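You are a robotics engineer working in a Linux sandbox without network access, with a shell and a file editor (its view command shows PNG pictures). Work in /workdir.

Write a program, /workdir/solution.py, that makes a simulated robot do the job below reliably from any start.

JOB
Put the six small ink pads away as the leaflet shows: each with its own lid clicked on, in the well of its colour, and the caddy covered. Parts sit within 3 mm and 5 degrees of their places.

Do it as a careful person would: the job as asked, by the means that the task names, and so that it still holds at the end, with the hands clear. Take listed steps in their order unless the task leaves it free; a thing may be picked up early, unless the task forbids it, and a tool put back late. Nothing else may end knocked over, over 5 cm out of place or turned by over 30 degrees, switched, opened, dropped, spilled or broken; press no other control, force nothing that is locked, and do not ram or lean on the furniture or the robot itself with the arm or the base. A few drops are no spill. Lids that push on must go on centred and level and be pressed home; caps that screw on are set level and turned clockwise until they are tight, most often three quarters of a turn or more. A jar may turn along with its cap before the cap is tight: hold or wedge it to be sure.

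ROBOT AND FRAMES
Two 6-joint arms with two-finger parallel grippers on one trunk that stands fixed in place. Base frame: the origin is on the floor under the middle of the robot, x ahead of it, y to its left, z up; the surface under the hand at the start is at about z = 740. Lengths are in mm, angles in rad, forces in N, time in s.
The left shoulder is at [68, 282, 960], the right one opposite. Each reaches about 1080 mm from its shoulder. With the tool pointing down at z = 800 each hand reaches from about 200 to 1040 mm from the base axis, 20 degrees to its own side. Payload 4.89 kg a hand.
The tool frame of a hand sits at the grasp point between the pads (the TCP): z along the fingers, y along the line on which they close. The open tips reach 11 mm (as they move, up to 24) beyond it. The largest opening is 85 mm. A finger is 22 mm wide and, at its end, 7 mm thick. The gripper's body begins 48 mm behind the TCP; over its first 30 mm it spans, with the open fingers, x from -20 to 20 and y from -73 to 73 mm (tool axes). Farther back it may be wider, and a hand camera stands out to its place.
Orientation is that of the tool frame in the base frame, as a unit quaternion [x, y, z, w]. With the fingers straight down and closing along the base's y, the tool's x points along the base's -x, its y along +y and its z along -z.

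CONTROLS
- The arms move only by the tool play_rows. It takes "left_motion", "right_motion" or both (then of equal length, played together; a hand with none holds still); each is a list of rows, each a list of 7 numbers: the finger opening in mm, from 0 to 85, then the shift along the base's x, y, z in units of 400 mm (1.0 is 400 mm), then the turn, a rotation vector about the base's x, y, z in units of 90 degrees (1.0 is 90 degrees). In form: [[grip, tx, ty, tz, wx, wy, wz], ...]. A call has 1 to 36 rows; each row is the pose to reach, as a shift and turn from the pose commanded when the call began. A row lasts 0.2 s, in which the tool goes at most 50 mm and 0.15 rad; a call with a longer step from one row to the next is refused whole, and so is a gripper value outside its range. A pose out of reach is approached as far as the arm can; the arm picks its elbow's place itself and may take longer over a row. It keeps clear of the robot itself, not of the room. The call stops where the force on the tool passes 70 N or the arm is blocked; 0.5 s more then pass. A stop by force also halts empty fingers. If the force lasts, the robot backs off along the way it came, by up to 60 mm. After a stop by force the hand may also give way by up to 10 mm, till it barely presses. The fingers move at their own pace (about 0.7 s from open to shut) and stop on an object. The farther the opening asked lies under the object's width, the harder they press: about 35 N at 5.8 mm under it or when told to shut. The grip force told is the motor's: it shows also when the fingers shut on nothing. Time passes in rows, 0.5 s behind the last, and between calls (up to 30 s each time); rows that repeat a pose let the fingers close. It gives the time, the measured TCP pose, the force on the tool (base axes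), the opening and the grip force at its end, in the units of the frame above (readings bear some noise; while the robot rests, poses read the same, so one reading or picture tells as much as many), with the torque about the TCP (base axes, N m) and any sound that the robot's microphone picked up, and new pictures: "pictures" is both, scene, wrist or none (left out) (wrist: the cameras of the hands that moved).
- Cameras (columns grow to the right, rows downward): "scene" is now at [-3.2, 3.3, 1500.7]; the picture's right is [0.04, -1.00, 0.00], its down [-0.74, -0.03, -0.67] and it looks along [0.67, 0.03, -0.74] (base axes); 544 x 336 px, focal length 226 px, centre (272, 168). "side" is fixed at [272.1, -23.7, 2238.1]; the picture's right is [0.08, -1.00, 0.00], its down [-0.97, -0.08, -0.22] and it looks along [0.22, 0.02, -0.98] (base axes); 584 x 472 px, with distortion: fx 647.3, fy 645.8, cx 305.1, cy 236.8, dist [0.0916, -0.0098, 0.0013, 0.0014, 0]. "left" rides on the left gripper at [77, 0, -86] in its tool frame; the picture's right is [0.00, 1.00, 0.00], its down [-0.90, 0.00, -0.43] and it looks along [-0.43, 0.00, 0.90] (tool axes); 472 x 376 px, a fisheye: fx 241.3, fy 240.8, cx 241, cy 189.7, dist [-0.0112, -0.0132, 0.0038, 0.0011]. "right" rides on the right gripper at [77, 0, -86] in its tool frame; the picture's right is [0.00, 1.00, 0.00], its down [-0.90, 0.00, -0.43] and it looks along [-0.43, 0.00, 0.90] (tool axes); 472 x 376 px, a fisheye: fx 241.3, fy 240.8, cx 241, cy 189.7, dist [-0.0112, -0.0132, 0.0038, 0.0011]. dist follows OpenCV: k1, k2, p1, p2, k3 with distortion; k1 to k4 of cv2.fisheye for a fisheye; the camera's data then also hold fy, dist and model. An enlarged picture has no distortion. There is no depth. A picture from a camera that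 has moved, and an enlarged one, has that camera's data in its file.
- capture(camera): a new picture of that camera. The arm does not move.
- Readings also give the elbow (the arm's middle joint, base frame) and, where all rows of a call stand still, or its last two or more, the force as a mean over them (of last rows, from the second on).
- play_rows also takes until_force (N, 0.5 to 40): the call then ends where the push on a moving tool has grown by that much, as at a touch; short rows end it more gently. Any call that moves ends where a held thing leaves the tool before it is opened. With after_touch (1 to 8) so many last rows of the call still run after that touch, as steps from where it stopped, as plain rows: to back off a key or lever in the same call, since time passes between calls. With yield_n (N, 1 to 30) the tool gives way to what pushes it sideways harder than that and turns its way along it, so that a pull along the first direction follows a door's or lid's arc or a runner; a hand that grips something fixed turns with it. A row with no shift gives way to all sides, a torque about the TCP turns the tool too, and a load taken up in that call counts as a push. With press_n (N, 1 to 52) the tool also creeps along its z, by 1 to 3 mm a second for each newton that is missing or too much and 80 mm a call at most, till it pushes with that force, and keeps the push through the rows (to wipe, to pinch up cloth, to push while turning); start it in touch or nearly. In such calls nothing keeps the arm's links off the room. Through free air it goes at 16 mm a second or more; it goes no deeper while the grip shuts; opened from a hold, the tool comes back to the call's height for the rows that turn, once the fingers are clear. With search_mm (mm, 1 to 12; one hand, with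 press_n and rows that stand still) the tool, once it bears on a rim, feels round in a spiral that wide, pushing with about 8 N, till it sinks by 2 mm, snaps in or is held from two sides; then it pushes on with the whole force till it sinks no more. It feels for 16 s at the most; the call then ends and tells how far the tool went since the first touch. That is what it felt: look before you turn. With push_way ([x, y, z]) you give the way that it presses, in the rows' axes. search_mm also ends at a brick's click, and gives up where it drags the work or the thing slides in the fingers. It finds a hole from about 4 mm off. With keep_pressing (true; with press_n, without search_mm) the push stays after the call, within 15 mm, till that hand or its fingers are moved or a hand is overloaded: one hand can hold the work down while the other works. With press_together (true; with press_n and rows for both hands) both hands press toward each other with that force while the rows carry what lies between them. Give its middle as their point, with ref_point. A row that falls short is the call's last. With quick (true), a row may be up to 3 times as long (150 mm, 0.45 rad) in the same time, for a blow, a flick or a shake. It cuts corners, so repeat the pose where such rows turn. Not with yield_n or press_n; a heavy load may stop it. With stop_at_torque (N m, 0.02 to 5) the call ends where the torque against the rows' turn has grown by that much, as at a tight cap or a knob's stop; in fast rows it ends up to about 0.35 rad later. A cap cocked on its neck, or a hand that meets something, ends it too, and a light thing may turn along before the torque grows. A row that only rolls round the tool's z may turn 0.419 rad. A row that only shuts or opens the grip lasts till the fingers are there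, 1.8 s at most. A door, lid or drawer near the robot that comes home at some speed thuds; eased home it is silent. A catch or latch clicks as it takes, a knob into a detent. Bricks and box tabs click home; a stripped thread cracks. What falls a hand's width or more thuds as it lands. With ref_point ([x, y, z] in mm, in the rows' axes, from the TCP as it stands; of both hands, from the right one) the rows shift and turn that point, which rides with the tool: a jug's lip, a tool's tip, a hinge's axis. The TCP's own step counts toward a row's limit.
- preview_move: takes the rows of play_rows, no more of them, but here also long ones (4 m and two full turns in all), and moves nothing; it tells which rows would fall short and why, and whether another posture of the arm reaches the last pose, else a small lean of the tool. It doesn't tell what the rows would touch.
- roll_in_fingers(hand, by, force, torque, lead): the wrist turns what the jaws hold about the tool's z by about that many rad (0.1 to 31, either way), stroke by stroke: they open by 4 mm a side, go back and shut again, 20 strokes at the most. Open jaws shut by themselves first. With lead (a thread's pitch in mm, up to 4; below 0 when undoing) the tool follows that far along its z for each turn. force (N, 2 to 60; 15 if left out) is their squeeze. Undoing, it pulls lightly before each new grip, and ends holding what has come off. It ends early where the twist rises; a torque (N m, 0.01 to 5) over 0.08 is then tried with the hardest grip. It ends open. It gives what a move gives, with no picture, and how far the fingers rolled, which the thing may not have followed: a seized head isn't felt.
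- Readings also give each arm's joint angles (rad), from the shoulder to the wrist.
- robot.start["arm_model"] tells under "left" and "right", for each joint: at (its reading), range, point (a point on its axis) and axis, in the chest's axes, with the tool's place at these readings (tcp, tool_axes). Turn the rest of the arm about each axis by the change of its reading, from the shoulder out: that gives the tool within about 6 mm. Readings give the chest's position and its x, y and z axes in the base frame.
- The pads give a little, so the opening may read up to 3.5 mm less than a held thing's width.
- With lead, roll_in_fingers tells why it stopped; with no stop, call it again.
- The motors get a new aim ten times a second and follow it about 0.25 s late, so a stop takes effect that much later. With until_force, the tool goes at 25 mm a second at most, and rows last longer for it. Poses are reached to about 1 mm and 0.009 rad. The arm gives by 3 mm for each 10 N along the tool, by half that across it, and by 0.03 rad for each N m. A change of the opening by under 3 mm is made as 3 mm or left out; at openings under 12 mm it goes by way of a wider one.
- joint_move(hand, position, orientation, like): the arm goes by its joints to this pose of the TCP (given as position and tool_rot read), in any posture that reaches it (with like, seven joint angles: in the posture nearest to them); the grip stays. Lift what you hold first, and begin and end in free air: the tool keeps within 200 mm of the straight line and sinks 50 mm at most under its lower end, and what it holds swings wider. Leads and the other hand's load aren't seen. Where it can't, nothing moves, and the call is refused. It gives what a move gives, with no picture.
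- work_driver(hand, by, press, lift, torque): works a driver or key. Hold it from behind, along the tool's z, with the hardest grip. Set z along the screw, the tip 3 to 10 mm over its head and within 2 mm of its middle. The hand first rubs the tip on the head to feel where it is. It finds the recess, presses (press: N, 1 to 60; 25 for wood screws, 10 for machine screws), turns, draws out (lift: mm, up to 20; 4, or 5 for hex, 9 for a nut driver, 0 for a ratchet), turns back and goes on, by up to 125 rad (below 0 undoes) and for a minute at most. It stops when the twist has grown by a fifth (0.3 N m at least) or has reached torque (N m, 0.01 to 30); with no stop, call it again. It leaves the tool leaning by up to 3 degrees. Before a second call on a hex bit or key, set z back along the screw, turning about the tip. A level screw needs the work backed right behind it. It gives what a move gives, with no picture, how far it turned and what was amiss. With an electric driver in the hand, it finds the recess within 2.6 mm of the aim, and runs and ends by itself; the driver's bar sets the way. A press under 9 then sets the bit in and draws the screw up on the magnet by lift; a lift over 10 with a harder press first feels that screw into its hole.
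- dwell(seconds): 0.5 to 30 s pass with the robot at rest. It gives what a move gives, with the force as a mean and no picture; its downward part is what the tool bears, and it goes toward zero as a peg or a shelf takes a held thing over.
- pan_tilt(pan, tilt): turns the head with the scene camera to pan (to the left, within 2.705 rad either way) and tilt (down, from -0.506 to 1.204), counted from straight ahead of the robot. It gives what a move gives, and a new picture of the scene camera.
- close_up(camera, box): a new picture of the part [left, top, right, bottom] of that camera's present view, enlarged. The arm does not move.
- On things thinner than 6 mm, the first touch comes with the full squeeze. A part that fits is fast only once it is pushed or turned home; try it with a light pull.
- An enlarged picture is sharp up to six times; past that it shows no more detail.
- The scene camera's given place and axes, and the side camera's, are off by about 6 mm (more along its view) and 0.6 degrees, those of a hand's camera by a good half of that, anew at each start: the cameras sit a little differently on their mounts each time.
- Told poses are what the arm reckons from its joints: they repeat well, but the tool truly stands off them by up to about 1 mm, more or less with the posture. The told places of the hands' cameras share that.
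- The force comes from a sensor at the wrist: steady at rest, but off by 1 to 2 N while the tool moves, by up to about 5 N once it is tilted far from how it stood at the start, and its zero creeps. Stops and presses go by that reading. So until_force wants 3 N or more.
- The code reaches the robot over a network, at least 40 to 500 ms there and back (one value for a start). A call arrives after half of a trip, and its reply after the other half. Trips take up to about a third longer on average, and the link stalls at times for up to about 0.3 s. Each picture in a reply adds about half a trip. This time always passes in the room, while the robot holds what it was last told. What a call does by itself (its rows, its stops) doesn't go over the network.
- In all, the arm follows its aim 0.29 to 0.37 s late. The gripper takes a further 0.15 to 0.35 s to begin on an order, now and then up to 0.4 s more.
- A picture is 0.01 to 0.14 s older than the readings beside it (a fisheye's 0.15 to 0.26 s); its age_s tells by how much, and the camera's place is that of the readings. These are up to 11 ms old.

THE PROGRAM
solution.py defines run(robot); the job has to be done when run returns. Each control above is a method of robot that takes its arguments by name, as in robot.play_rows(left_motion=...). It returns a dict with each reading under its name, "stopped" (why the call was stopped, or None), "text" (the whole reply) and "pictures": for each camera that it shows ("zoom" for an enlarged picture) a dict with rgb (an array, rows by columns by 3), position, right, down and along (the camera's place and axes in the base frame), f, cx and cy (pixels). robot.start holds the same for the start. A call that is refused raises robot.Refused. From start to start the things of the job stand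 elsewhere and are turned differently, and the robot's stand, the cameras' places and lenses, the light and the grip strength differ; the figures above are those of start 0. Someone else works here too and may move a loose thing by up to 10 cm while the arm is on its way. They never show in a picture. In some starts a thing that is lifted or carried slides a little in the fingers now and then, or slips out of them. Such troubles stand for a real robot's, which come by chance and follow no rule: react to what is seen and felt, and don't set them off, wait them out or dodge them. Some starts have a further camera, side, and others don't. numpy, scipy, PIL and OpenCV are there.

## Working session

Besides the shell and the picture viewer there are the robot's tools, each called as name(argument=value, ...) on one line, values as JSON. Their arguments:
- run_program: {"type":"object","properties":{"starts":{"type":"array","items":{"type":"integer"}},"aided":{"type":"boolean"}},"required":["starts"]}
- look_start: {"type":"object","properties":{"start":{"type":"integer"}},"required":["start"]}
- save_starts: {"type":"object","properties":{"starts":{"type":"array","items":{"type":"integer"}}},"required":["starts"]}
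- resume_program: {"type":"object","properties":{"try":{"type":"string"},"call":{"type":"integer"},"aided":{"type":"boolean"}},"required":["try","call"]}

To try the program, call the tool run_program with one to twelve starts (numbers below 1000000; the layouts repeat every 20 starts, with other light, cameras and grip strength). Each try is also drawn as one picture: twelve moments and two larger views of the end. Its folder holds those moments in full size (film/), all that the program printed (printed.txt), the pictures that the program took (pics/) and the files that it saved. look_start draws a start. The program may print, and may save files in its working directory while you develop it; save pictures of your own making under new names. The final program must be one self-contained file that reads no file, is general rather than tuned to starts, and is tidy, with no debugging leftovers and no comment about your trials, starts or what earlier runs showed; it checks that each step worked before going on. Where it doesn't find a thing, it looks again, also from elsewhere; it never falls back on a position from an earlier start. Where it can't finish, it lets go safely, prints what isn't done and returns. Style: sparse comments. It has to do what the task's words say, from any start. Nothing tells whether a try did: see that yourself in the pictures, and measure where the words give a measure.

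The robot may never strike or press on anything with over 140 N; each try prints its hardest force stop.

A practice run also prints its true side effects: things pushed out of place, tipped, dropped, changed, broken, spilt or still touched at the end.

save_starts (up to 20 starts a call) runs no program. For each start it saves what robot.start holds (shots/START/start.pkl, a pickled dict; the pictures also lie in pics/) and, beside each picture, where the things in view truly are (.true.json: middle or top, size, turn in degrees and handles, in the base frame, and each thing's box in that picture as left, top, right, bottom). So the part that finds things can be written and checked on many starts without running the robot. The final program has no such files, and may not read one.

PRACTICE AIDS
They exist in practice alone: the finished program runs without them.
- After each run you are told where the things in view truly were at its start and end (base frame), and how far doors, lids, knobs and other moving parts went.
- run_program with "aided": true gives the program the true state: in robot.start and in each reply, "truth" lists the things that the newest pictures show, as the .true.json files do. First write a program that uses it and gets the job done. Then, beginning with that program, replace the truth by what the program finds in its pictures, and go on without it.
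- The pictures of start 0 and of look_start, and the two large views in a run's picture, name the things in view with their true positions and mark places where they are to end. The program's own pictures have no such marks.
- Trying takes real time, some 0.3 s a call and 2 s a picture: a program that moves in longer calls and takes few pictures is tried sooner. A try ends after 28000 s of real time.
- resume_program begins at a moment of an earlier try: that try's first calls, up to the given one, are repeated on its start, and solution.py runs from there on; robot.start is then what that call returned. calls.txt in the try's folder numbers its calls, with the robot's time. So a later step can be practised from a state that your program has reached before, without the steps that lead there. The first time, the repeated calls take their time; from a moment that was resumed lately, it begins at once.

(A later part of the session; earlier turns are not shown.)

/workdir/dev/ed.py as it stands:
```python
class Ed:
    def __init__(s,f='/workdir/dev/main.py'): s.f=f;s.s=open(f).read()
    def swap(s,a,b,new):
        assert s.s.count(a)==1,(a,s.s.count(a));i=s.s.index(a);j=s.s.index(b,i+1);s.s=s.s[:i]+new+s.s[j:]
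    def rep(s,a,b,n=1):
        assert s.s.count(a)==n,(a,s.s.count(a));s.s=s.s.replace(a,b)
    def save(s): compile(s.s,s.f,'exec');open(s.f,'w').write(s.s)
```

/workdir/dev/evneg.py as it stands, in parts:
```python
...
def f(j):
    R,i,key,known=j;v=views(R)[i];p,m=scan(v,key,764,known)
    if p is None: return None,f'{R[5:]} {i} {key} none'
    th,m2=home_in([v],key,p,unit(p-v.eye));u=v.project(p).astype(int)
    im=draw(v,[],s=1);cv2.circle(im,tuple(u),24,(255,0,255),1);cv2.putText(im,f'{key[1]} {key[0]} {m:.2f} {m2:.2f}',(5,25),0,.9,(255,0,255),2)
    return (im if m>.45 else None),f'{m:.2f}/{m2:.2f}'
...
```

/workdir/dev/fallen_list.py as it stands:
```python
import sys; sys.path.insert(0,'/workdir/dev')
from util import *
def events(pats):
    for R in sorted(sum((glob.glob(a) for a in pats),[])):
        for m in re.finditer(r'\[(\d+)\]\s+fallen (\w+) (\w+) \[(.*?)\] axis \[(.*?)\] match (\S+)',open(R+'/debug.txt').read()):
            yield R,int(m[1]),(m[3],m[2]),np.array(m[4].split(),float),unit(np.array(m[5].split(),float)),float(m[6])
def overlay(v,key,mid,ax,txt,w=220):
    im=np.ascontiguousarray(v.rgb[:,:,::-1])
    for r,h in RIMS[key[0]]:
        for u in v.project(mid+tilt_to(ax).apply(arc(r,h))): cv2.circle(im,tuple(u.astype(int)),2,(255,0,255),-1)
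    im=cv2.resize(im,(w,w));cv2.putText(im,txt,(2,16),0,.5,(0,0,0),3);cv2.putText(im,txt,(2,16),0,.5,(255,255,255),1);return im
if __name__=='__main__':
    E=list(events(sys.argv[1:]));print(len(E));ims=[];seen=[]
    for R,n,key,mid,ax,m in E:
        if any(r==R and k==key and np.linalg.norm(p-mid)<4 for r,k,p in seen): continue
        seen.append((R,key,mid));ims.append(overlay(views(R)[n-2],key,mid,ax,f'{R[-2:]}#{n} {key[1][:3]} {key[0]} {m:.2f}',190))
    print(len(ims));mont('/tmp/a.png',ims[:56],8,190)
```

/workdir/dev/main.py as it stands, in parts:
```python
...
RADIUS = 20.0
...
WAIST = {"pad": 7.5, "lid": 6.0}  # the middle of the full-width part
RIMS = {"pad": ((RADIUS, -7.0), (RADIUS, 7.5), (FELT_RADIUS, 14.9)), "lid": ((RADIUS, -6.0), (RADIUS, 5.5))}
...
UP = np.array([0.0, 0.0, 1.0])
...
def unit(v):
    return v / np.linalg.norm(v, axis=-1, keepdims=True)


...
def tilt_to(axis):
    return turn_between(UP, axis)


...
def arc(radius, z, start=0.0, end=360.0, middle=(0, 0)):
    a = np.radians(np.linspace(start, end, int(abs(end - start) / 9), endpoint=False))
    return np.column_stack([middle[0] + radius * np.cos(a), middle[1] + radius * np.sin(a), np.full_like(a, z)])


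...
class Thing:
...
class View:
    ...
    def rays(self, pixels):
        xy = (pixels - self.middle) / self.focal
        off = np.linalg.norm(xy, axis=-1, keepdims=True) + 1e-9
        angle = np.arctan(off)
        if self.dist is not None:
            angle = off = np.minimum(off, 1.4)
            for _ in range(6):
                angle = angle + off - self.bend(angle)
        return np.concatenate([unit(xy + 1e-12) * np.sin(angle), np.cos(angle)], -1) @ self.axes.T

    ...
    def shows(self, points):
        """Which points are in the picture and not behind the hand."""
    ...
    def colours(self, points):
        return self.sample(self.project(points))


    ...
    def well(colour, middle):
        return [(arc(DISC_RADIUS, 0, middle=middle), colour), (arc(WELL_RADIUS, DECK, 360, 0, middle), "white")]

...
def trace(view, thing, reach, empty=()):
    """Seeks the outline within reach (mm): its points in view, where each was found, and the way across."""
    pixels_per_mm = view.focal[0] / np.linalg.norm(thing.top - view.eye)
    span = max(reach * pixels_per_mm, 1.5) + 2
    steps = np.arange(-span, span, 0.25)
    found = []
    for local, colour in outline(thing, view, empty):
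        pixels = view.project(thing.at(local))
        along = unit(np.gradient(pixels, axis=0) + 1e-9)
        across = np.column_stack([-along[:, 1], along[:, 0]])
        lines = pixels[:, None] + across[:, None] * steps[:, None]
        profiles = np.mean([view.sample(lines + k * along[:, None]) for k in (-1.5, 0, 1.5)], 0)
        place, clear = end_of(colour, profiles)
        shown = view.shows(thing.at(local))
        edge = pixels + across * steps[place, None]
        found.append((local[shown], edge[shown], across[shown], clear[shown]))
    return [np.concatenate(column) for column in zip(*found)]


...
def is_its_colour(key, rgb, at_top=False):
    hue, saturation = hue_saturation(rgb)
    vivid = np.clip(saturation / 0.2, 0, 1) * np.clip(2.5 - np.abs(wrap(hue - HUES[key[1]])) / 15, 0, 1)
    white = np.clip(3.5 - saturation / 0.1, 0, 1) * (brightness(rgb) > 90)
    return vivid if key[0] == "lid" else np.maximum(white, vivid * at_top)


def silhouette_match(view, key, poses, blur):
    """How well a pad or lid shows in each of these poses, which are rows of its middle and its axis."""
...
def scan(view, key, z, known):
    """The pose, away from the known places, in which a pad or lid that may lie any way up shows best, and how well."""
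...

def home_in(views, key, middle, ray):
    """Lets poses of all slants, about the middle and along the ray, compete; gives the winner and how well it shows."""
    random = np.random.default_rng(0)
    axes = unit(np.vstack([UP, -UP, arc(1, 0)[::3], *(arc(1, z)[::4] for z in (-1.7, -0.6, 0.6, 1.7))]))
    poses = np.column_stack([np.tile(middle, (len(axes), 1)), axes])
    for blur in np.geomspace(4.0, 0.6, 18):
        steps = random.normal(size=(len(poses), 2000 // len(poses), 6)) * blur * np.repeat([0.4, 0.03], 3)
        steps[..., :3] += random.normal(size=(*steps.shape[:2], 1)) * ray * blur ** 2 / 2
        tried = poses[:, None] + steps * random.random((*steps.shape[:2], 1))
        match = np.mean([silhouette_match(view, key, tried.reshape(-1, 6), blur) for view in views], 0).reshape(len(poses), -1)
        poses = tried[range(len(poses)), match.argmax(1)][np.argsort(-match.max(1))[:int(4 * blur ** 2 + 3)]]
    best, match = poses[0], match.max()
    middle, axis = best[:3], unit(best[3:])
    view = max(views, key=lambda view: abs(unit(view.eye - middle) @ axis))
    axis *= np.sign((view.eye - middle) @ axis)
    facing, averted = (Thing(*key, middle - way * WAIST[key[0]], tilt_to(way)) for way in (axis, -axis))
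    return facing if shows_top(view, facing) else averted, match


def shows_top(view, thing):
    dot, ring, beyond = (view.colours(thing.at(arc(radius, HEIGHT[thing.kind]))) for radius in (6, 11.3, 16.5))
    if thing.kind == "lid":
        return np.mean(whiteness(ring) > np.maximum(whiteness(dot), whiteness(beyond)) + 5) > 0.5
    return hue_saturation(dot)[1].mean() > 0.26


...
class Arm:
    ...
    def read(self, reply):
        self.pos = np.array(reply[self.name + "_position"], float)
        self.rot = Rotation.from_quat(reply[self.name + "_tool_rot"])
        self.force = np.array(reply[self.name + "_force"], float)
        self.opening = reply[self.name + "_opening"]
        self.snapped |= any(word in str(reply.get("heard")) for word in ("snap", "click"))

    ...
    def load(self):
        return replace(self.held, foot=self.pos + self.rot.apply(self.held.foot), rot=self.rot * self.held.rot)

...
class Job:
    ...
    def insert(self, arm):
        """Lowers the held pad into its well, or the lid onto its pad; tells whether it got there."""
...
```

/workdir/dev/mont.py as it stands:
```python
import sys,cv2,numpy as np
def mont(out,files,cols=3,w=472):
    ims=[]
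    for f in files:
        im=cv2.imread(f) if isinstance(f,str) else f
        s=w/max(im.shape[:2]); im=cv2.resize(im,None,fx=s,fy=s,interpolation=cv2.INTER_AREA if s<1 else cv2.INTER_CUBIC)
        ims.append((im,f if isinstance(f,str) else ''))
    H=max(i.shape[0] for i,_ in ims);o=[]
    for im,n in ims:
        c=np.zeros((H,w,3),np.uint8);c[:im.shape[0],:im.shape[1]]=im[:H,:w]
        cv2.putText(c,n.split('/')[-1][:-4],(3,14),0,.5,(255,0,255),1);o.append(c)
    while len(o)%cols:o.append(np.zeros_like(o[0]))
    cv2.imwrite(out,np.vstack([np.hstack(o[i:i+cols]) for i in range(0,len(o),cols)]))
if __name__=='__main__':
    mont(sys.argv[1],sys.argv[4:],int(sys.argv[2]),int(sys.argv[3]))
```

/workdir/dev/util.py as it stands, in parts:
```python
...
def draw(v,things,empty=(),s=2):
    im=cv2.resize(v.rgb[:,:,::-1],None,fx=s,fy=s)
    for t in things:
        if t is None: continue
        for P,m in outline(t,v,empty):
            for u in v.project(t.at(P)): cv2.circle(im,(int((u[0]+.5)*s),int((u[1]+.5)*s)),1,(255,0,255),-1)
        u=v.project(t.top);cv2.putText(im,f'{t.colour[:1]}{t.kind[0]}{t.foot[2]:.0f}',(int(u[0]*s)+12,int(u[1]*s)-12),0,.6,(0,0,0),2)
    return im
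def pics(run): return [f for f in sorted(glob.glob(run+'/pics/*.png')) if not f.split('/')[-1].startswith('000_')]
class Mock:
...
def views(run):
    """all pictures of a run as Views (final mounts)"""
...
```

View /tmp/a.png

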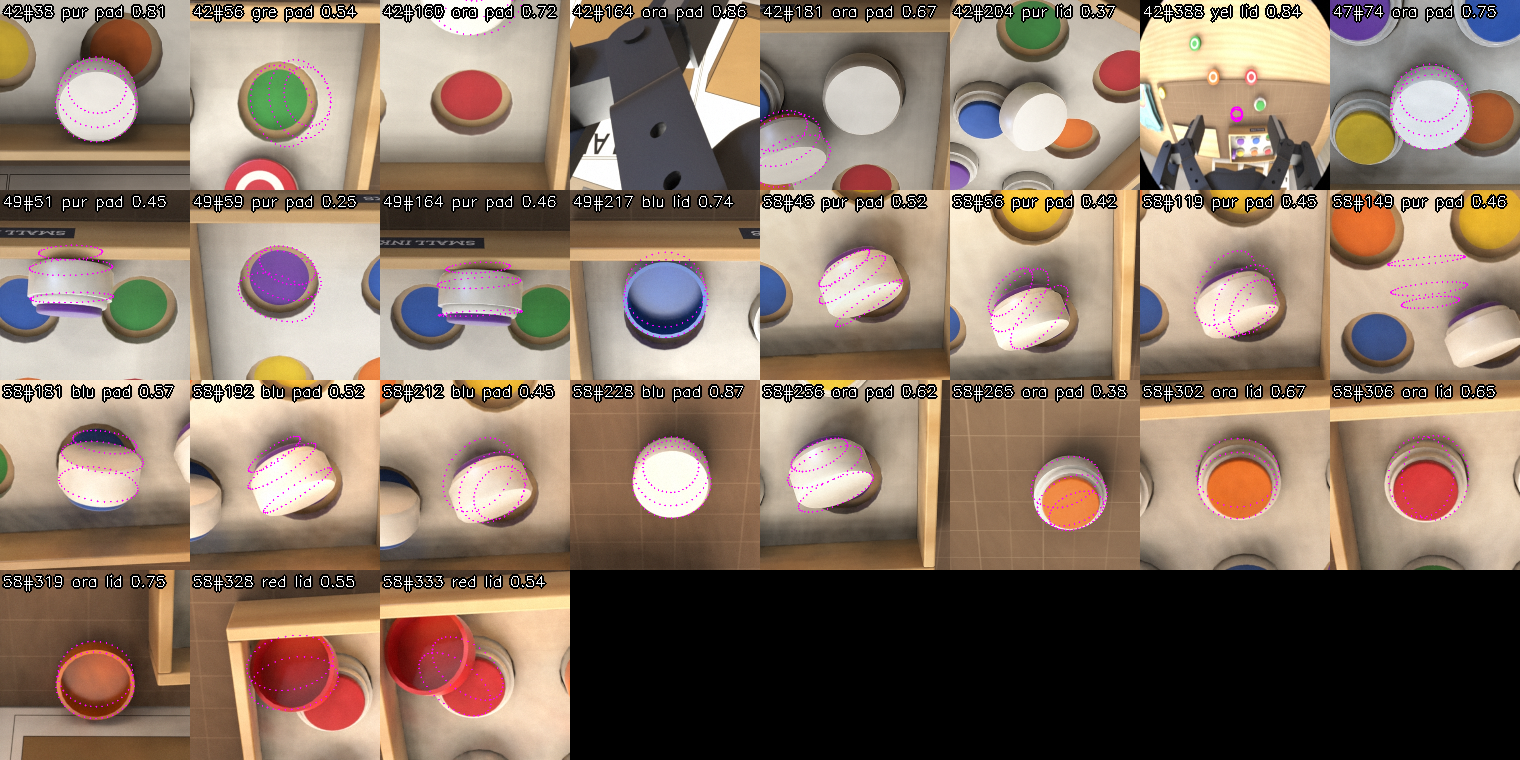

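```bash
cd /workdir && grep -n -A3 -E "\[(160|164|388)\]" runs/022_start42/debug.txt | cut -c1-140 | head -20; ls runs/022_start42/pics | wc -l; python - <<'P'
import sys; sys.path.insert(0,'/workdir/dev')
from util import *
V=views('runs/022_start42');print(len(V),len(V.files),V.files[-1])
P
cat > dev/evfall.py <<'P'
import sys,time; sys.path.insert(0,'/workdir/dev')
from fallen_list import *
from multiprocessing import Pool
E=[];seen=[]
for e in events(['runs/022*']):
    if any(r==e[0] and k==e[2] and np.linalg.norm(p-e[3])<4 for r,k,p in seen): continue
    seen.append((e[0],e[2],e[3]));E.append(e)
def f(e):
    R,n,key,mid,ax,m0=e;V=views(R);vs=[V[i] for i in (n-2,n-1,n)]
    if any(v.dist is not None for v in vs): return None
    A=sum(np.eye(3)-np.outer(r,r) for r in [unit(v.rays(np.array(v.rgb.shape[1::-1])/2.)) for v in vs])
    b=sum((np.eye(3)-np.outer(r,r))@v.eye for v in vs for r in [unit(v.rays(np.array(v.rgb.shape[1::-1])/2.))])
    place=np.linalg.solve(A,b);place[2]=764
    t=time.time();th,m=home_in(vs,key,place,unit(place-vs[0].eye));t=time.time()-t
    return overlay(vs[0],key,th.waist,th.axis,f'{R[-2:]}#{n} {key[1][:3]} {key[0]} {m:.2f}',190),t
with Pool(2) as p: res=[r for r in p.map(f,E) if r]
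print(np.mean([r[1] for r in res]));mont('/tmp/a.png',[r[0] for r in res],7,190)
P
```

```text
167:   [158]   [159]   [160]   fallen orange pad [734.9  61.5 767.9] axis [-0.08  0.01 -1.  ] match 0.72
168-   shut 40.0
169-   set down orange pad at [609.6   0.2 770.4] quarters -2 yaw 0 touch -0.2
170-   shut 40.0
--
175:   [162]   [163]   [164]   fallen orange pad [573.3  -0.7 762.2] axis [ 0.02 -0.01 -1.  ] match 0.86
176-   shut 39.6
177-   set down orange pad at [610.2   0.4 770. ] quarters 2 yaw 0 touch -0.7
178-   shut 39.6
--
378:   [386]   [387]   [388]   fallen yellow lid [641.  -80.  754.7] axis [ 0.01  0.04 -1.  ] match 0.84
379-   shut 39.6
380-   set down yellow lid at [609.6 -79.7 761.4] quarters 2 yaw 0 touch 1.2
381-   shut 39.2
840
416 416 runs/022_start42/pics/997_zoom.png
```

```bash
cd /workdir && sed -i "s|sorted(glob.glob(run+'/pics/\*.png'))|sorted(glob.glob(run+'/pics/*.png'),key=lambda f:int(f.split('/')[-1].split('_')[0]))|" dev/util.py && python - <<'P'
import sys; sys.path.insert(0,'dev')
from ed import Ed
e=Ed()
e.swap('def silhouette_match','def scan','''def silhouette_match(view, key, poses, blur):
    """How well a pad or lid shows in each of these poses, which are rows of its middle and its axis."""
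    def clearness(points, across):
        inside, outside, before, behind = (np.log(view.colours(points + blur * way) + 20)
                                           for way in (-across, across, np.cross(across, ray), np.cross(ray, across)))
        contrast = np.linalg.norm(inside - outside, axis=-1)
        return contrast / (contrast + 2 * np.linalg.norm(before - behind, axis=-1) + 0.04)

    middle, axis = poses[:, None, :3], unit(poses[:, None, 3:])
    ray, distance = unit(middle - view.eye), np.linalg.norm(middle - view.eye, axis=-1, keepdims=True)
    across, circle = unit(np.cross(ray, [1, 0, 0])), arc(1, 0)[::2]
    out = unit(across * circle[:, :1] + np.cross(ray, across) * circle[:, 1:2] - ray * RADIUS / distance)
    along = (out * axis).sum(-1, keepdims=True)
    radii, heights = np.transpose(RIMS[key[0]])
    rim = (radii * np.sqrt(1 - along ** 2) + heights * along).argmax(-1)[..., None]
    edge = radii[rim] * unit(out - along * axis) + heights[rim] * axis
    own = np.min([is_its_colour(key, view.colours(middle + part * edge), along[..., 0] > 0.3) for part in (0.3, 0.85)], 0)

    # The near half of the rim at the end that faces the camera.
    end, beside, half = np.where((ray * axis).sum(-1, keepdims=True) > 0, 0, -1), unit(np.cross(ray, axis)), arc(1, 0, -63, 72)[::2]
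    near = np.cross(beside, axis)
    spoke = near * half[:, :1] + beside * half[:, 1:2]
    inner = clearness(middle + radii[end] * spoke + heights[end] * axis, unit(np.cross(np.cross(axis, spoke), ray)))
    return np.hstack([clearness(middle + edge, out) * own, inner * own.mean(1, keepdims=True)]).mean(1)


''')
e.save()
P
python - <<'P'
import numpy as np
ray=np.array([0,0,-1.]);axis=np.array([.6,0,.8]);b=np.cross(ray,axis);b/=np.linalg.norm(b);n=np.cross(b,axis);print(n,n@ray)
P
python dev/evfall.py
```

```text
[-0.8  0.   0.6] -0.6
2.709579520755344
```

View /tmp/a.png

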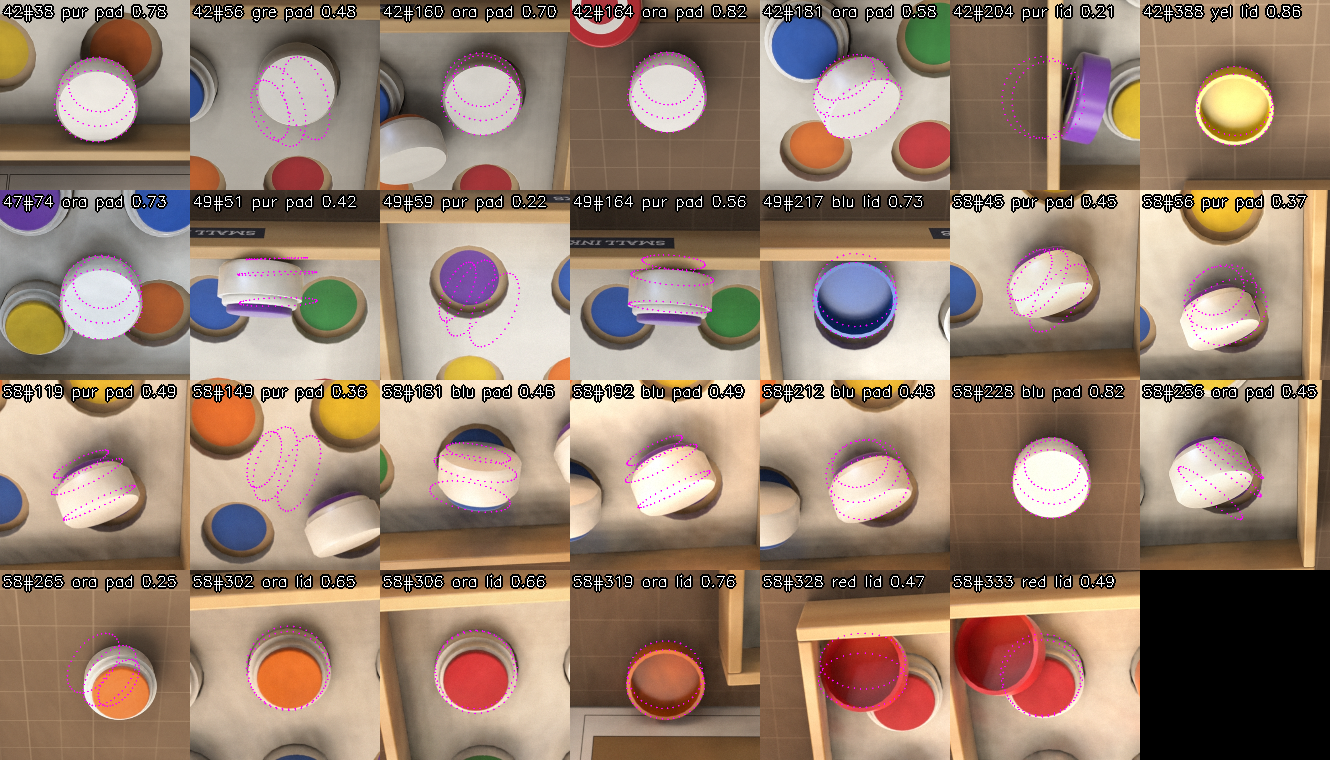

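```bash
cd /workdir && python - <<'P'
import sys; sys.path.insert(0,'dev')
from ed import Ed
e=Ed()
e.swap('def home_in','    middle, axis = best[:3]','''def home_in(views, key, middle, ray):
    """Lets poses of all slants, about the middle and along the ray, compete; gives the winner and how well it shows."""
    random = np.random.default_rng(0)
    poses = random.normal(size=(4000, 6)) * [6, 6, 4, 1, 1, 1]
    poses[:, :3] += middle + ray * random.uniform(-28, 10, (4000, 1))
    for blur in np.geomspace(3.0, 0.6, 30):
        poses[:, 3:] = unit(poses[:, 3:])
        steps = random.normal(size=(len(poses), 4000 // len(poses), 6)) * blur * np.repeat([0.8, 0.06], 3)
        steps[:, 0] = 0
        tried = poses[:, None] + steps * random.random((*steps.shape[:2], 1))
        match = np.mean([silhouette_match(view, key, tried.reshape(-1, 6), blur) for view in views], 0).reshape(len(poses), -1)
        poses = tried[range(len(poses)), match.argmax(1)][np.argsort(-match.max(1))[:int(40 * blur ** 2)]]
    best, match = poses[0], match.max()
''')
e.save()
P
python dev/evfall.py
```

```text
8.569303698009914
```

View /tmp/a.png

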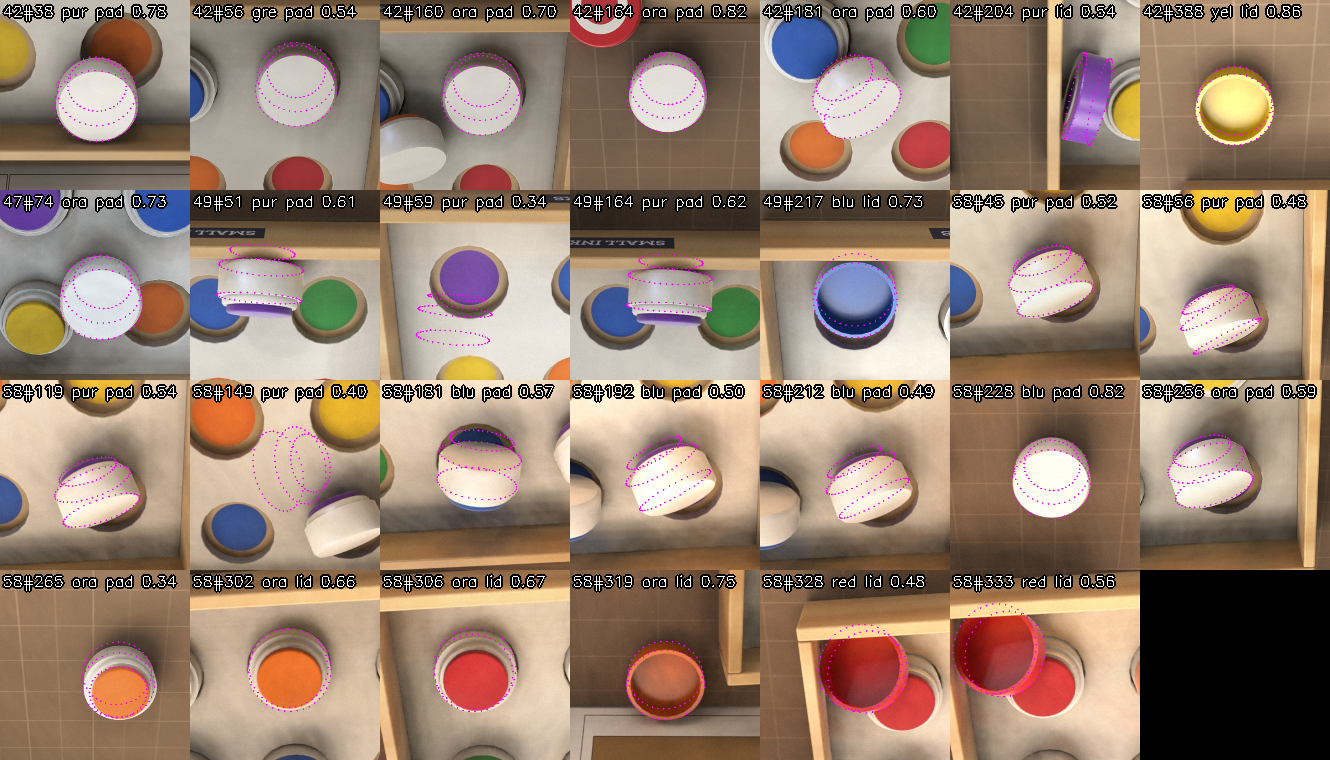

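```bash
cd /workdir && python - <<'P'
import sys; sys.path.insert(0,'dev')
from ed import Ed
e=Ed()
e.swap('def home_in','def shows_top','''def home_in(views, key, middle, ray):
    """Lets poses of all slants, about the middle and along the ray, compete; gives the winner and how well it shows."""
    random, count = np.random.default_rng(0), 4000
    poses = random.normal(size=(count, 6)) * [6, 6, 4, 1, 1, 1]
    poses[:, :3] += middle + ray * random.uniform(-22, 16, (count, 1))
    for blur in np.geomspace(3.0, 0.6, 30):
        poses[:, 3:] = unit(poses[:, 3:])
        steps = random.normal(size=(len(poses), count // len(poses), 6)) * blur * np.repeat([0.8, 0.06], 3)
        steps[:, 0] = 0
        tried = poses[:, None] + steps * random.random((*steps.shape[:2], 1))
        match = np.mean([silhouette_match(view, key, tried.reshape(-1, 6), blur) for view in views], 0).reshape(len(poses), -1)
        poses = tried[range(len(poses)), match.argmax(1)][np.argsort(-match.max(1))[:int(40 * blur ** 2)]]
    middle, axis = poses[0, :3], unit(poses[0, 3:])
    view = max(views, key=lambda view: abs(unit(view.eye - middle) @ axis))
    cosine = unit(view.eye - middle) @ axis
    facing, averted = (Thing(*key, middle - way * WAIST[key[0]], tilt_to(way)) for way in np.sign(cosine) * np.array([axis, -axis]))
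    return facing if shows_top(view, facing) or (key[0] == "pad" and 0 < cosine < 0.7) else averted, match.max()


''')
e.save()
P
sed -i 's/place\[2\]=764/place[2]=770/; s/,190),t$/,190),t,(R,n,key,th.waist,th.axis,m)/' dev/evfall.py; echo "pickle.dump([r[2] for r in res],open('/tmp/fall.pkl','wb'))" >> dev/evfall.py; python dev/evfall.py
cat > dev/evscan.py <<'P'
import sys,time; sys.path.insert(0,'/workdir/dev')
from util import *
from multiprocessing import Pool
def f(e):
    R,n,key,mid,ax,m=e;V=views(R);out=f'{R[-2:]}#{n} {key[1]} {key[0]} {m:.2f} z{mid[2]:.0f} ax{ax[2]:.1f}:'
    txt=open(R+'/debug.txt').read()
    wide=[i for i in range(n-3,n-30,-1) if 'zoom' not in V.files[i]][:1]+[i for i in range(n+1,min(n+18,len(V))) if 'zoom' not in V.files[i] and m<.58][:2]
    for i in wide:
        v=V[i];out+=' |'
        for z in (764,770,776):
            p,s=scan(v,key,z,[])
            out+=f' {s:.2f}/{np.linalg.norm(np.cross(mid-v.eye,unit(p-v.eye))):.0f}' if p is not None else ' -'
    return out
with Pool(2) as p:
    for l in p.map(f,[e for e in pickle.load(open('/tmp/fall.pkl','rb')) if e[5]>.45]): print(l)
P
python dev/evscan.py
```

```text
8.684865333415845
42#38 purple pad 0.79 z776 ax-1.0: | nan/217 nan/217 nan/217
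42#56 green pad 0.54 z769 ax-1.0: | 0.61/2 0.60/111 0.55/5 | 0.60/3 0.59/2 0.59/1 | 0.60/3 0.55/143 0.56/5
42#160 orange pad 0.70 z768 ax-1.0: | 0.71/2 0.71/1 0.63/1
42#164 orange pad 0.82 z763 ax-1.0: | 0.80/2 0.80/1 0.79/1
42#181 orange pad 0.60 z782 ax-0.8: | 0.60/2 0.63/3 0.58/74
42#204 purple lid 0.53 z782 ax-0.0: | 0.60/2 0.62/3 0.62/2 | 0.50/2 0.59/3 0.60/2 | 0.39/3 0.37/3 0.38/1
42#388 yellow lid 0.86 z755 ax-1.0: | nan/131 nan/131 nan/131
47#74 orange pad 0.73 z776 ax-1.0: | nan/93 nan/93 nan/93
49#51 purple pad 0.61 z778 ax0.5: | 0.55/56 0.57/55 0.54/55
49#164 purple pad 0.62 z780 ax0.5: | 0.50/136 0.48/88 0.52/88
49#217 blue lid 0.73 z768 ax-1.0: | 0.56/3 0.57/2 0.51/1
58#45 purple pad 0.52 z774 ax-0.7: | 0.54/119 0.55/13 0.54/72 | nan/118 nan/118 nan/118 | 0.58/169 0.56/170 0.56/169
58#56 purple pad 0.55 z774 ax-0.7: | nan/118 nan/118 nan/118 | 0.58/170 0.56/170 0.56/169 | 0.56/2 0.53/5 0.55/6
58#119 purple pad 0.55 z776 ax-0.7: | nan/111 nan/111 nan/111 | nan/181 nan/181 nan/181 | 0.55/6 0.57/5 0.58/5
58#181 blue pad 0.57 z774 ax-0.1: | 0.57/59 0.57/74 0.56/2 | nan/86 nan/86 nan/86 | 0.61/2 0.60/2 0.58/1
58#192 blue pad 0.54 z776 ax-0.7: | nan/96 nan/96 nan/96 | 0.61/50 0.60/52 0.58/51 | nan/96 nan/96 nan/96
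58#212 blue pad 0.53 z777 ax-0.5: | nan/97 nan/97 nan/97 | 0.60/3 0.62/8 0.58/3 | 0.80/175 0.78/171 0.82/173
58#228 blue pad 0.82 z764 ax-1.0: | 0.80/2 0.78/2 0.82/2
58#256 orange pad 0.53 z775 ax-1.0: | 0.60/3 0.58/3 0.56/69 | 0.46/56 0.47/48 0.47/52 | 0.49/59 0.52/58 0.50/61
58#302 orange lid 0.66 z763 ax-0.9: | nan/219 nan/219 nan/219
58#306 orange lid 0.70 z764 ax-1.0: | nan/184 nan/184 nan/184
58#319 orange lid 0.75 z754 ax-1.0: | nan/163 nan/163 nan/163
58#328 red lid 0.50 z776 ax-0.7: | nan/89 nan/89 nan/89 | nan/119 nan/119 nan/119 | nan/166 nan/166 nan/166
58#333 red lid 0.49 z772 ax-0.8: | nan/139 nan/139 nan/139 | nan/161 nan/161 nan/161 | nan/93 nan/93 nan/93/workdir/dev/main.py:63: RuntimeWarning: invalid value encountered in divide
  return v / np.linalg.norm(v, axis=-1, keepdims=True)
/workdir/dev/main.py:63: RuntimeWarning: invalid value encountered in divide
  return v / np.linalg.norm(v, axis=-1, keepdims=True)
```

View /tmp/a.png

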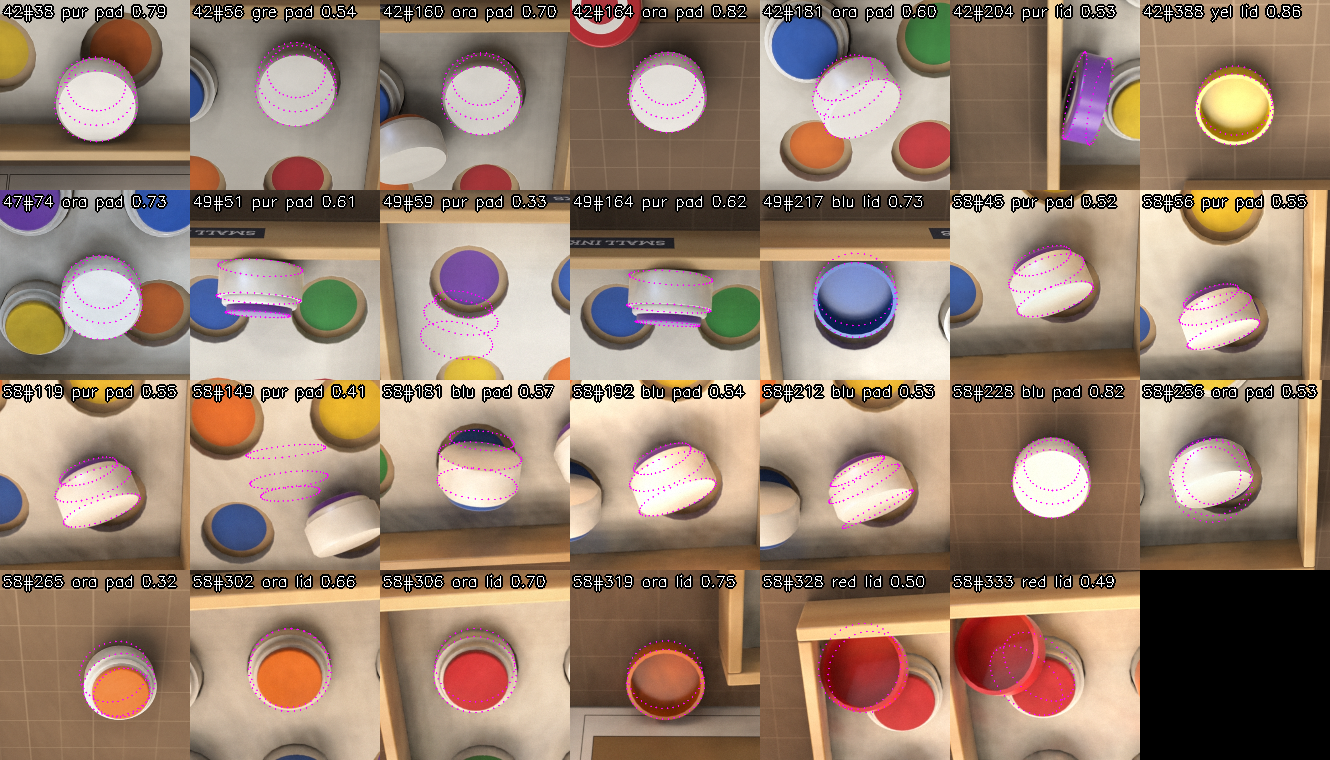

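```bash
cd /workdir && python - <<'P'
import sys; sys.path.insert(0,'dev')
from ed import Ed
e=Ed()
e.rep("return v / np.linalg.norm(v, axis=-1, keepdims=True)","return v / (np.linalg.norm(v, axis=-1, keepdims=True) + 1e-12)")
e.rep("unit(xy + 1e-12)","unit(xy)")
e.rep("unit(np.gradient(pixels, axis=0) + 1e-9)","unit(np.gradient(pixels, axis=0))")
e.swap('def scan','    view = max(views, key=lambda view: abs','''def compete(views, key, poses, blurs):
    """Varies the poses and keeps ever fewer of them; gives the winner's middle and axis, and how well it shows."""
    random = np.random.default_rng(0)
    for blur in blurs:
        steps = random.normal(size=(len(poses), max(4000 // len(poses), 1), 6)) * blur * np.repeat([0.8, 0.06], 3)
        steps[:, 0] = 0
        tried = poses[:, None] + steps * random.random((*steps.shape[:2], 1))
        tried[..., 3:] = unit(tried[..., 3:])
        match = np.mean([silhouette_match(view, key, tried.reshape(-1, 6), blur) for view in views], 0).reshape(len(poses), -1)
        poses = tried[range(len(poses)), match.argmax(1)][np.argsort(-match.max(1))[:int(40 * blur ** 2)]]
    return poses[0, :3], poses[0, 3:], match.max()


def scan(view, key, z, known):
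    """Where, away from the known places, a pad or lid that may lie any way up shows best, and how well."""
    offsets = np.arange(-240, 241, 4.0)
    places = np.array([(view.eye[0] + dx, view.eye[1] + dy, z) for dx, dy in product(offsets, offsets)])
    places = places[view.shows(places) & (is_its_colour(key, view.colours(places)) > 0.5)]
    for point in known:
        places = places[np.linalg.norm(np.cross(point - view.eye, unit(places - view.eye)), axis=1) > 20]
    if not len(places):
        return None, 0.0
    axes = np.vstack([-UP, arc(1, -1)[::5], arc(1, 0)[:20:4]])
    middle, _, match = compete([view], key, np.array([(*place, *axis) for place in places for axis in axes]), np.linspace(3, 1.5, 8))
    return middle, match


def home_in(views, key, near, ray):
    """The fallen pad or lid that lies about this place and along this ray, and how well it shows."""
    random = np.random.default_rng(0)
    poses = random.normal(size=(4000, 6)) * [6, 6, 4, 1, 1, 1]
    poses[:, :3] += near + ray * random.uniform(-22, 16, (len(poses), 1))
    middle, axis, match = compete(views, key, poses, np.geomspace(3.0, 0.6, 30))
''')
e.rep("else averted, match.max()","else averted, match")
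e.save()
P
sed -i 's/for z in (764,770,776)/for z in (768,)/; s/\[:2\]$/[:3]/; s/n+18/n+30/' dev/evscan.py; time python dev/evscan.py; sed -i 's/scan(v,key,764/scan(v,key,768/; s/th,m2=home_in(\[v\],key,p,unit(p-v.eye))/m2=0/; s/m>.45/m>.55/' dev/evneg.py; python dev/evneg.py runs/019_start{0,10,18} runs/020_start3{3,5,6} runs/022_start58
```

```text
42#38 purple pad 0.79 z776 ax-1.0: | 0.73/1
42#56 green pad 0.54 z769 ax-1.0: | 0.63/5 | 0.68/2 | 0.61/2 | 0.71/1
42#160 orange pad 0.70 z768 ax-1.0: | 0.80/0
42#164 orange pad 0.82 z763 ax-1.0: | 0.88/1
42#181 orange pad 0.60 z782 ax-0.8: | 0.67/1
42#204 purple lid 0.53 z782 ax-0.0: | 0.70/2 | 0.63/1 | 0.59/1 | 0.54/1
42#388 yellow lid 0.86 z755 ax-1.0: | 0.82/1
47#74 orange pad 0.73 z776 ax-1.0: | 0.78/1
49#51 purple pad 0.61 z778 ax0.5: | 0.63/1
49#164 purple pad 0.62 z780 ax0.5: | 0.57/126
49#217 blue lid 0.73 z768 ax-1.0: | 0.73/1
58#45 purple pad 0.52 z774 ax-0.7: | 0.67/2 | 0.67/1 | 0.62/1 | 0.63/9
58#56 purple pad 0.55 z774 ax-0.7: | 0.67/1 | 0.62/1 | 0.63/9 | 0.65/8
58#119 purple pad 0.55 z776 ax-0.7: | 0.65/8 | 0.60/169 | 0.66/1 | 0.66/2
58#181 blue pad 0.57 z774 ax-0.1: | 0.71/1 | 0.68/0 | 0.68/0 | 0.66/0
58#192 blue pad 0.54 z776 ax-0.7: | 0.68/57 | 0.68/53 | 0.66/57 | 0.68/52
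58#212 blue pad 0.53 z777 ax-0.5: | 0.66/57 | 0.68/53 | 0.86/174 | 0.50/39
58#228 blue pad 0.82 z764 ax-1.0: | 0.86/2
58#256 orange pad 0.53 z775 ax-1.0: | 0.67/1 | 0.54/54 | 0.54/171 | 0.58/82
58#302 orange lid 0.66 z763 ax-0.9: | 0.71/192
58#306 orange lid 0.70 z764 ax-1.0: | 0.62/1
58#319 orange lid 0.75 z754 ax-1.0: | 0.75/0
58#328 red lid 0.50 z776 ax-0.7: | 0.65/3 | 0.65/3 | 0.60/2 | 0.65/1
58#333 red lid 0.49 z772 ax-0.8: | 0.65/14 | 0.60/22 | 0.65/20 | 0.71/22
0.57/0.00 0.66/0.00 0.56/0.00 0.57/0.00 0.56/0.00 0.32/0.00 0.52/0.00 0.20/0.00 0.55/0.00 0.45/0.00 0.48/0.00 0.58/0.00 0.51/0.00 0.56/0.00 0.48/0.00 0.31/0.00 0.54/0.00 0.02/0.00 0.52/0.00 0.39/0.00 0.74/0.00 0.76/0.00 0.58/0.00 0.51/0.00 0.58/0.00 0.30/0.00 0.59/0.00 0.20/0.00 0.57/0.00 0.50/0.00 0.56/0.00 0.67/0.00 0.59/0.00 0.52/0.00 0.57/0.00 0.34/0.00 0.54/0.00 ue') none 0.57/0.00 0.57/0.00 0.53/0.00 0.59/0.00 0.57/0.00 0.56/0.00 0.56/0.00 0.30/0.00 0.54/0.00 0.05/0.00 0.56/0.00 0.41/0.00 0.57/0.00 0.63/0.00 0.58/0.00 0.53/0.00 0.56/0.00 0.31/0.00 0.50/0.00 ue') none 0.55/0.00 0.59/0.00 0.52/0.00 0.79/0.00 0.58/0.00 0.53/0.00 0.58/0.00 0.31/0.00 0.54/0.00 ue') none 0.58/0.00 0.44/0.00
real	0m56.677s
user	1m33.258s
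sys	0m5.832s
```

View /tmp/a.png

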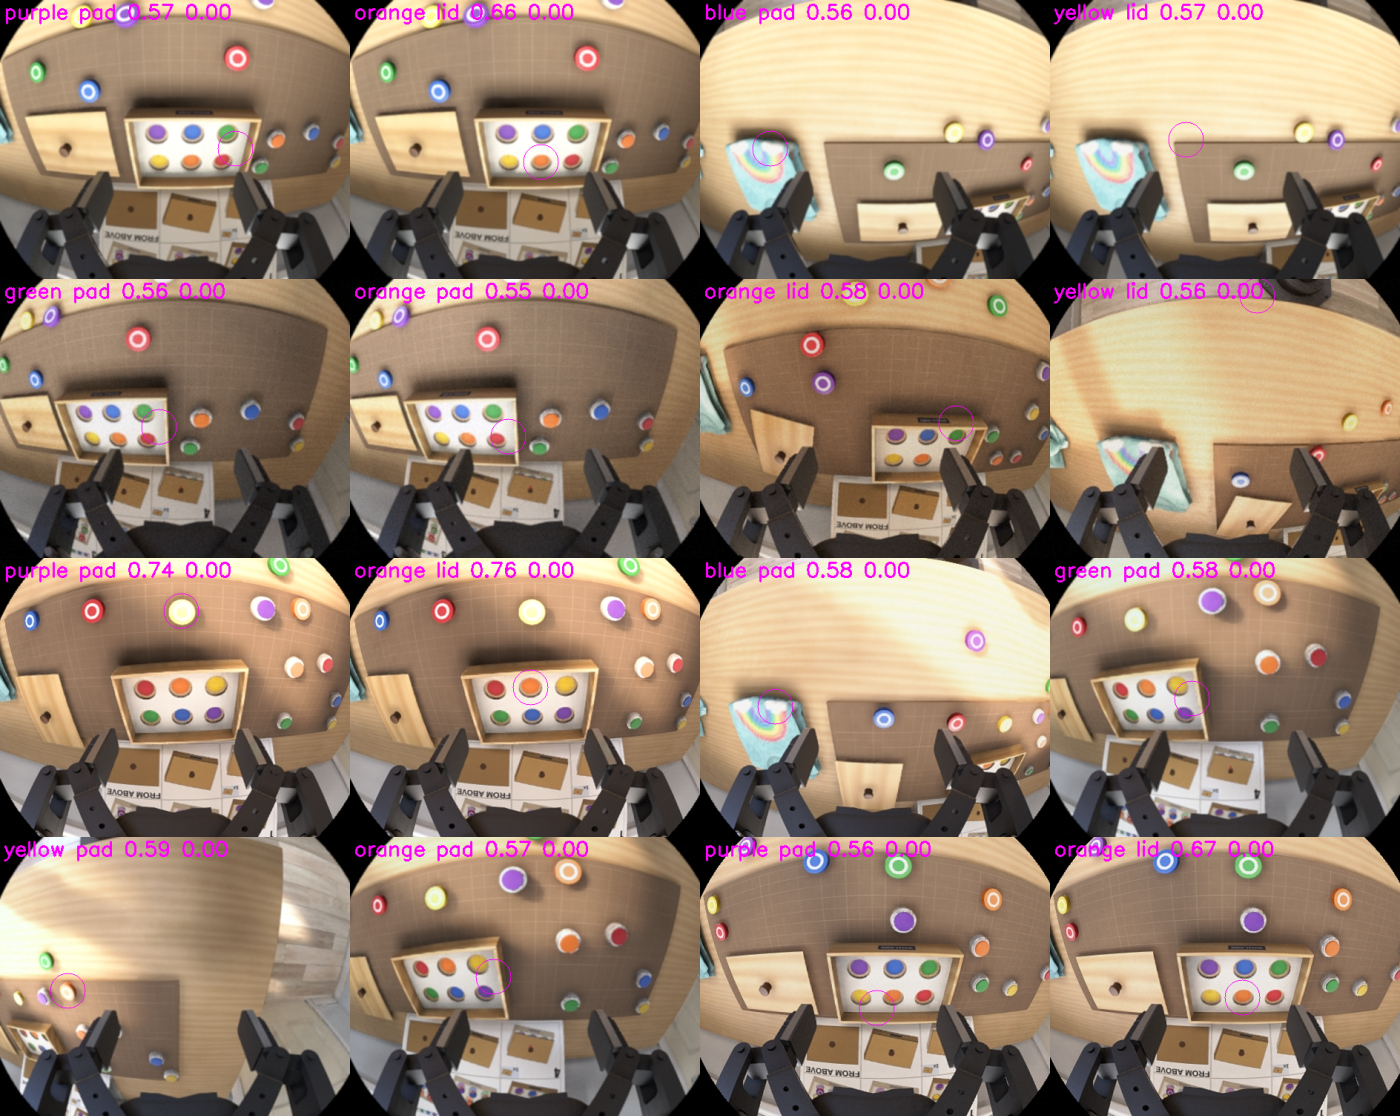

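```bash
cd /workdir && grep -n -B3 -A1 "snag" runs/022_start49/debug.txt | cut -c1-130 | head -24; grep -n -B2 "snag" runs/022_start47/debug.txt | cut -c1-130; python - <<'P'
import sys; sys.path.insert(0,'/workdir/dev')
from util import *
ims=[]
for R in ('runs/022_start49','runs/022_start47'):
    V=views(R);t=open(R+'/debug.txt').read()
    ns=[int(n) for n in re.findall(r'\[(\d+)\]   saw [^\n]*\n\s+snag',t)];print(ns)
    for n in ns[:2]:
        w=[i for i in range(n,n+6) if 'zoom' not in V.files[i]][0]
        ims+=[draw(V[n],[],s=1),draw(V[w],[],s=1)[60:330,100:370]]
        print(V.log[n]['pos'],Rotation.from_quat(V.log[n]['quat']).as_euler('ZYX',degrees=True))
mont('/tmp/a.png',ims,4,330)
P
```

```text
277-   [230]   sighted yellow lid [804.  -64.1 769.6] tilt 0 from 250
278-   [231]   saw orange lid at [720.4 -48.3 761.8] tilt 0.3 hue 15
279-   [232]   saw orange lid at [721.4 -48.9 761.7] tilt 0.2 hue 30
280:   snag at [ 0.1  0.4 25.3]
281-orange lid
--
297-   [240]   [241]   sighted red lid [781.3  73.4 769.9] tilt 27 from 227
298-   [242]   sighted purple pad [735.7 -60.4 738.3] tilt 4 from 252
299-   [243]   [244]   saw red lid at [781.6  73.3 771. ] tilt 26.6 hue 0
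300:   snag at [ 0.1  0.1 19.9]
301-red lid
--
303-   [247]   sighted purple pad [735.7 -60.6 738.3] tilt 4 from 252
304-   [248]   [249]   saw red lid at [781.5  73.8 770.6] tilt 26.7 hue 360
305-   [250]   saw red lid at [781.1  72.6 766.8] tilt 27.0 hue 357
306:   snag at [-0.5 -0.2 25.6]
307-red lid
--
309-   [253]   sighted purple pad [735.5 -60.  734. ] tilt 4 from 247
310-   [254]   [255]   saw red lid at [782.1  74.4 767.2] tilt 26.5 hue 360
311-   [256]   saw red lid at [782.9  72.9 767.2] tilt 26.9 hue 360
312:   snag at [ 0.1 -0.3 21.9]
313-red lid
--
163-   sighted orange pad [753.7  50.6 754.7] tilt 1 from 217
164-   [101]   [102]   [103]   saw yellow lid at [724.9  18.3 761. ] tilt 0.1 hue 49
165:   snag at [ 0.5 -0.3 10.3]
--
171-   sighted orange pad [753.9  50.6 754.4] tilt 0 from 229
172-   [106]   [107]   [108]   saw yellow lid at [725.   18.1 760.7] tilt 0.1 hue 49
173:   snag at [-0.1 -0.5 10.3]
[232, 244, 250, 256, 263, 270, 277, 282, 290, 297, 304, 311]
[718.7 -48.6 842.7] [-159.91   15.08  179.87]
[768.8  78.4 847.7] [ 160.42   41.42 -179.02]
[103, 108]
[726.   15.6 841.2] [-89.86  15.11 179.86]
[725.9  15.9 841. ] [-90.09  14.86 179.91]
```

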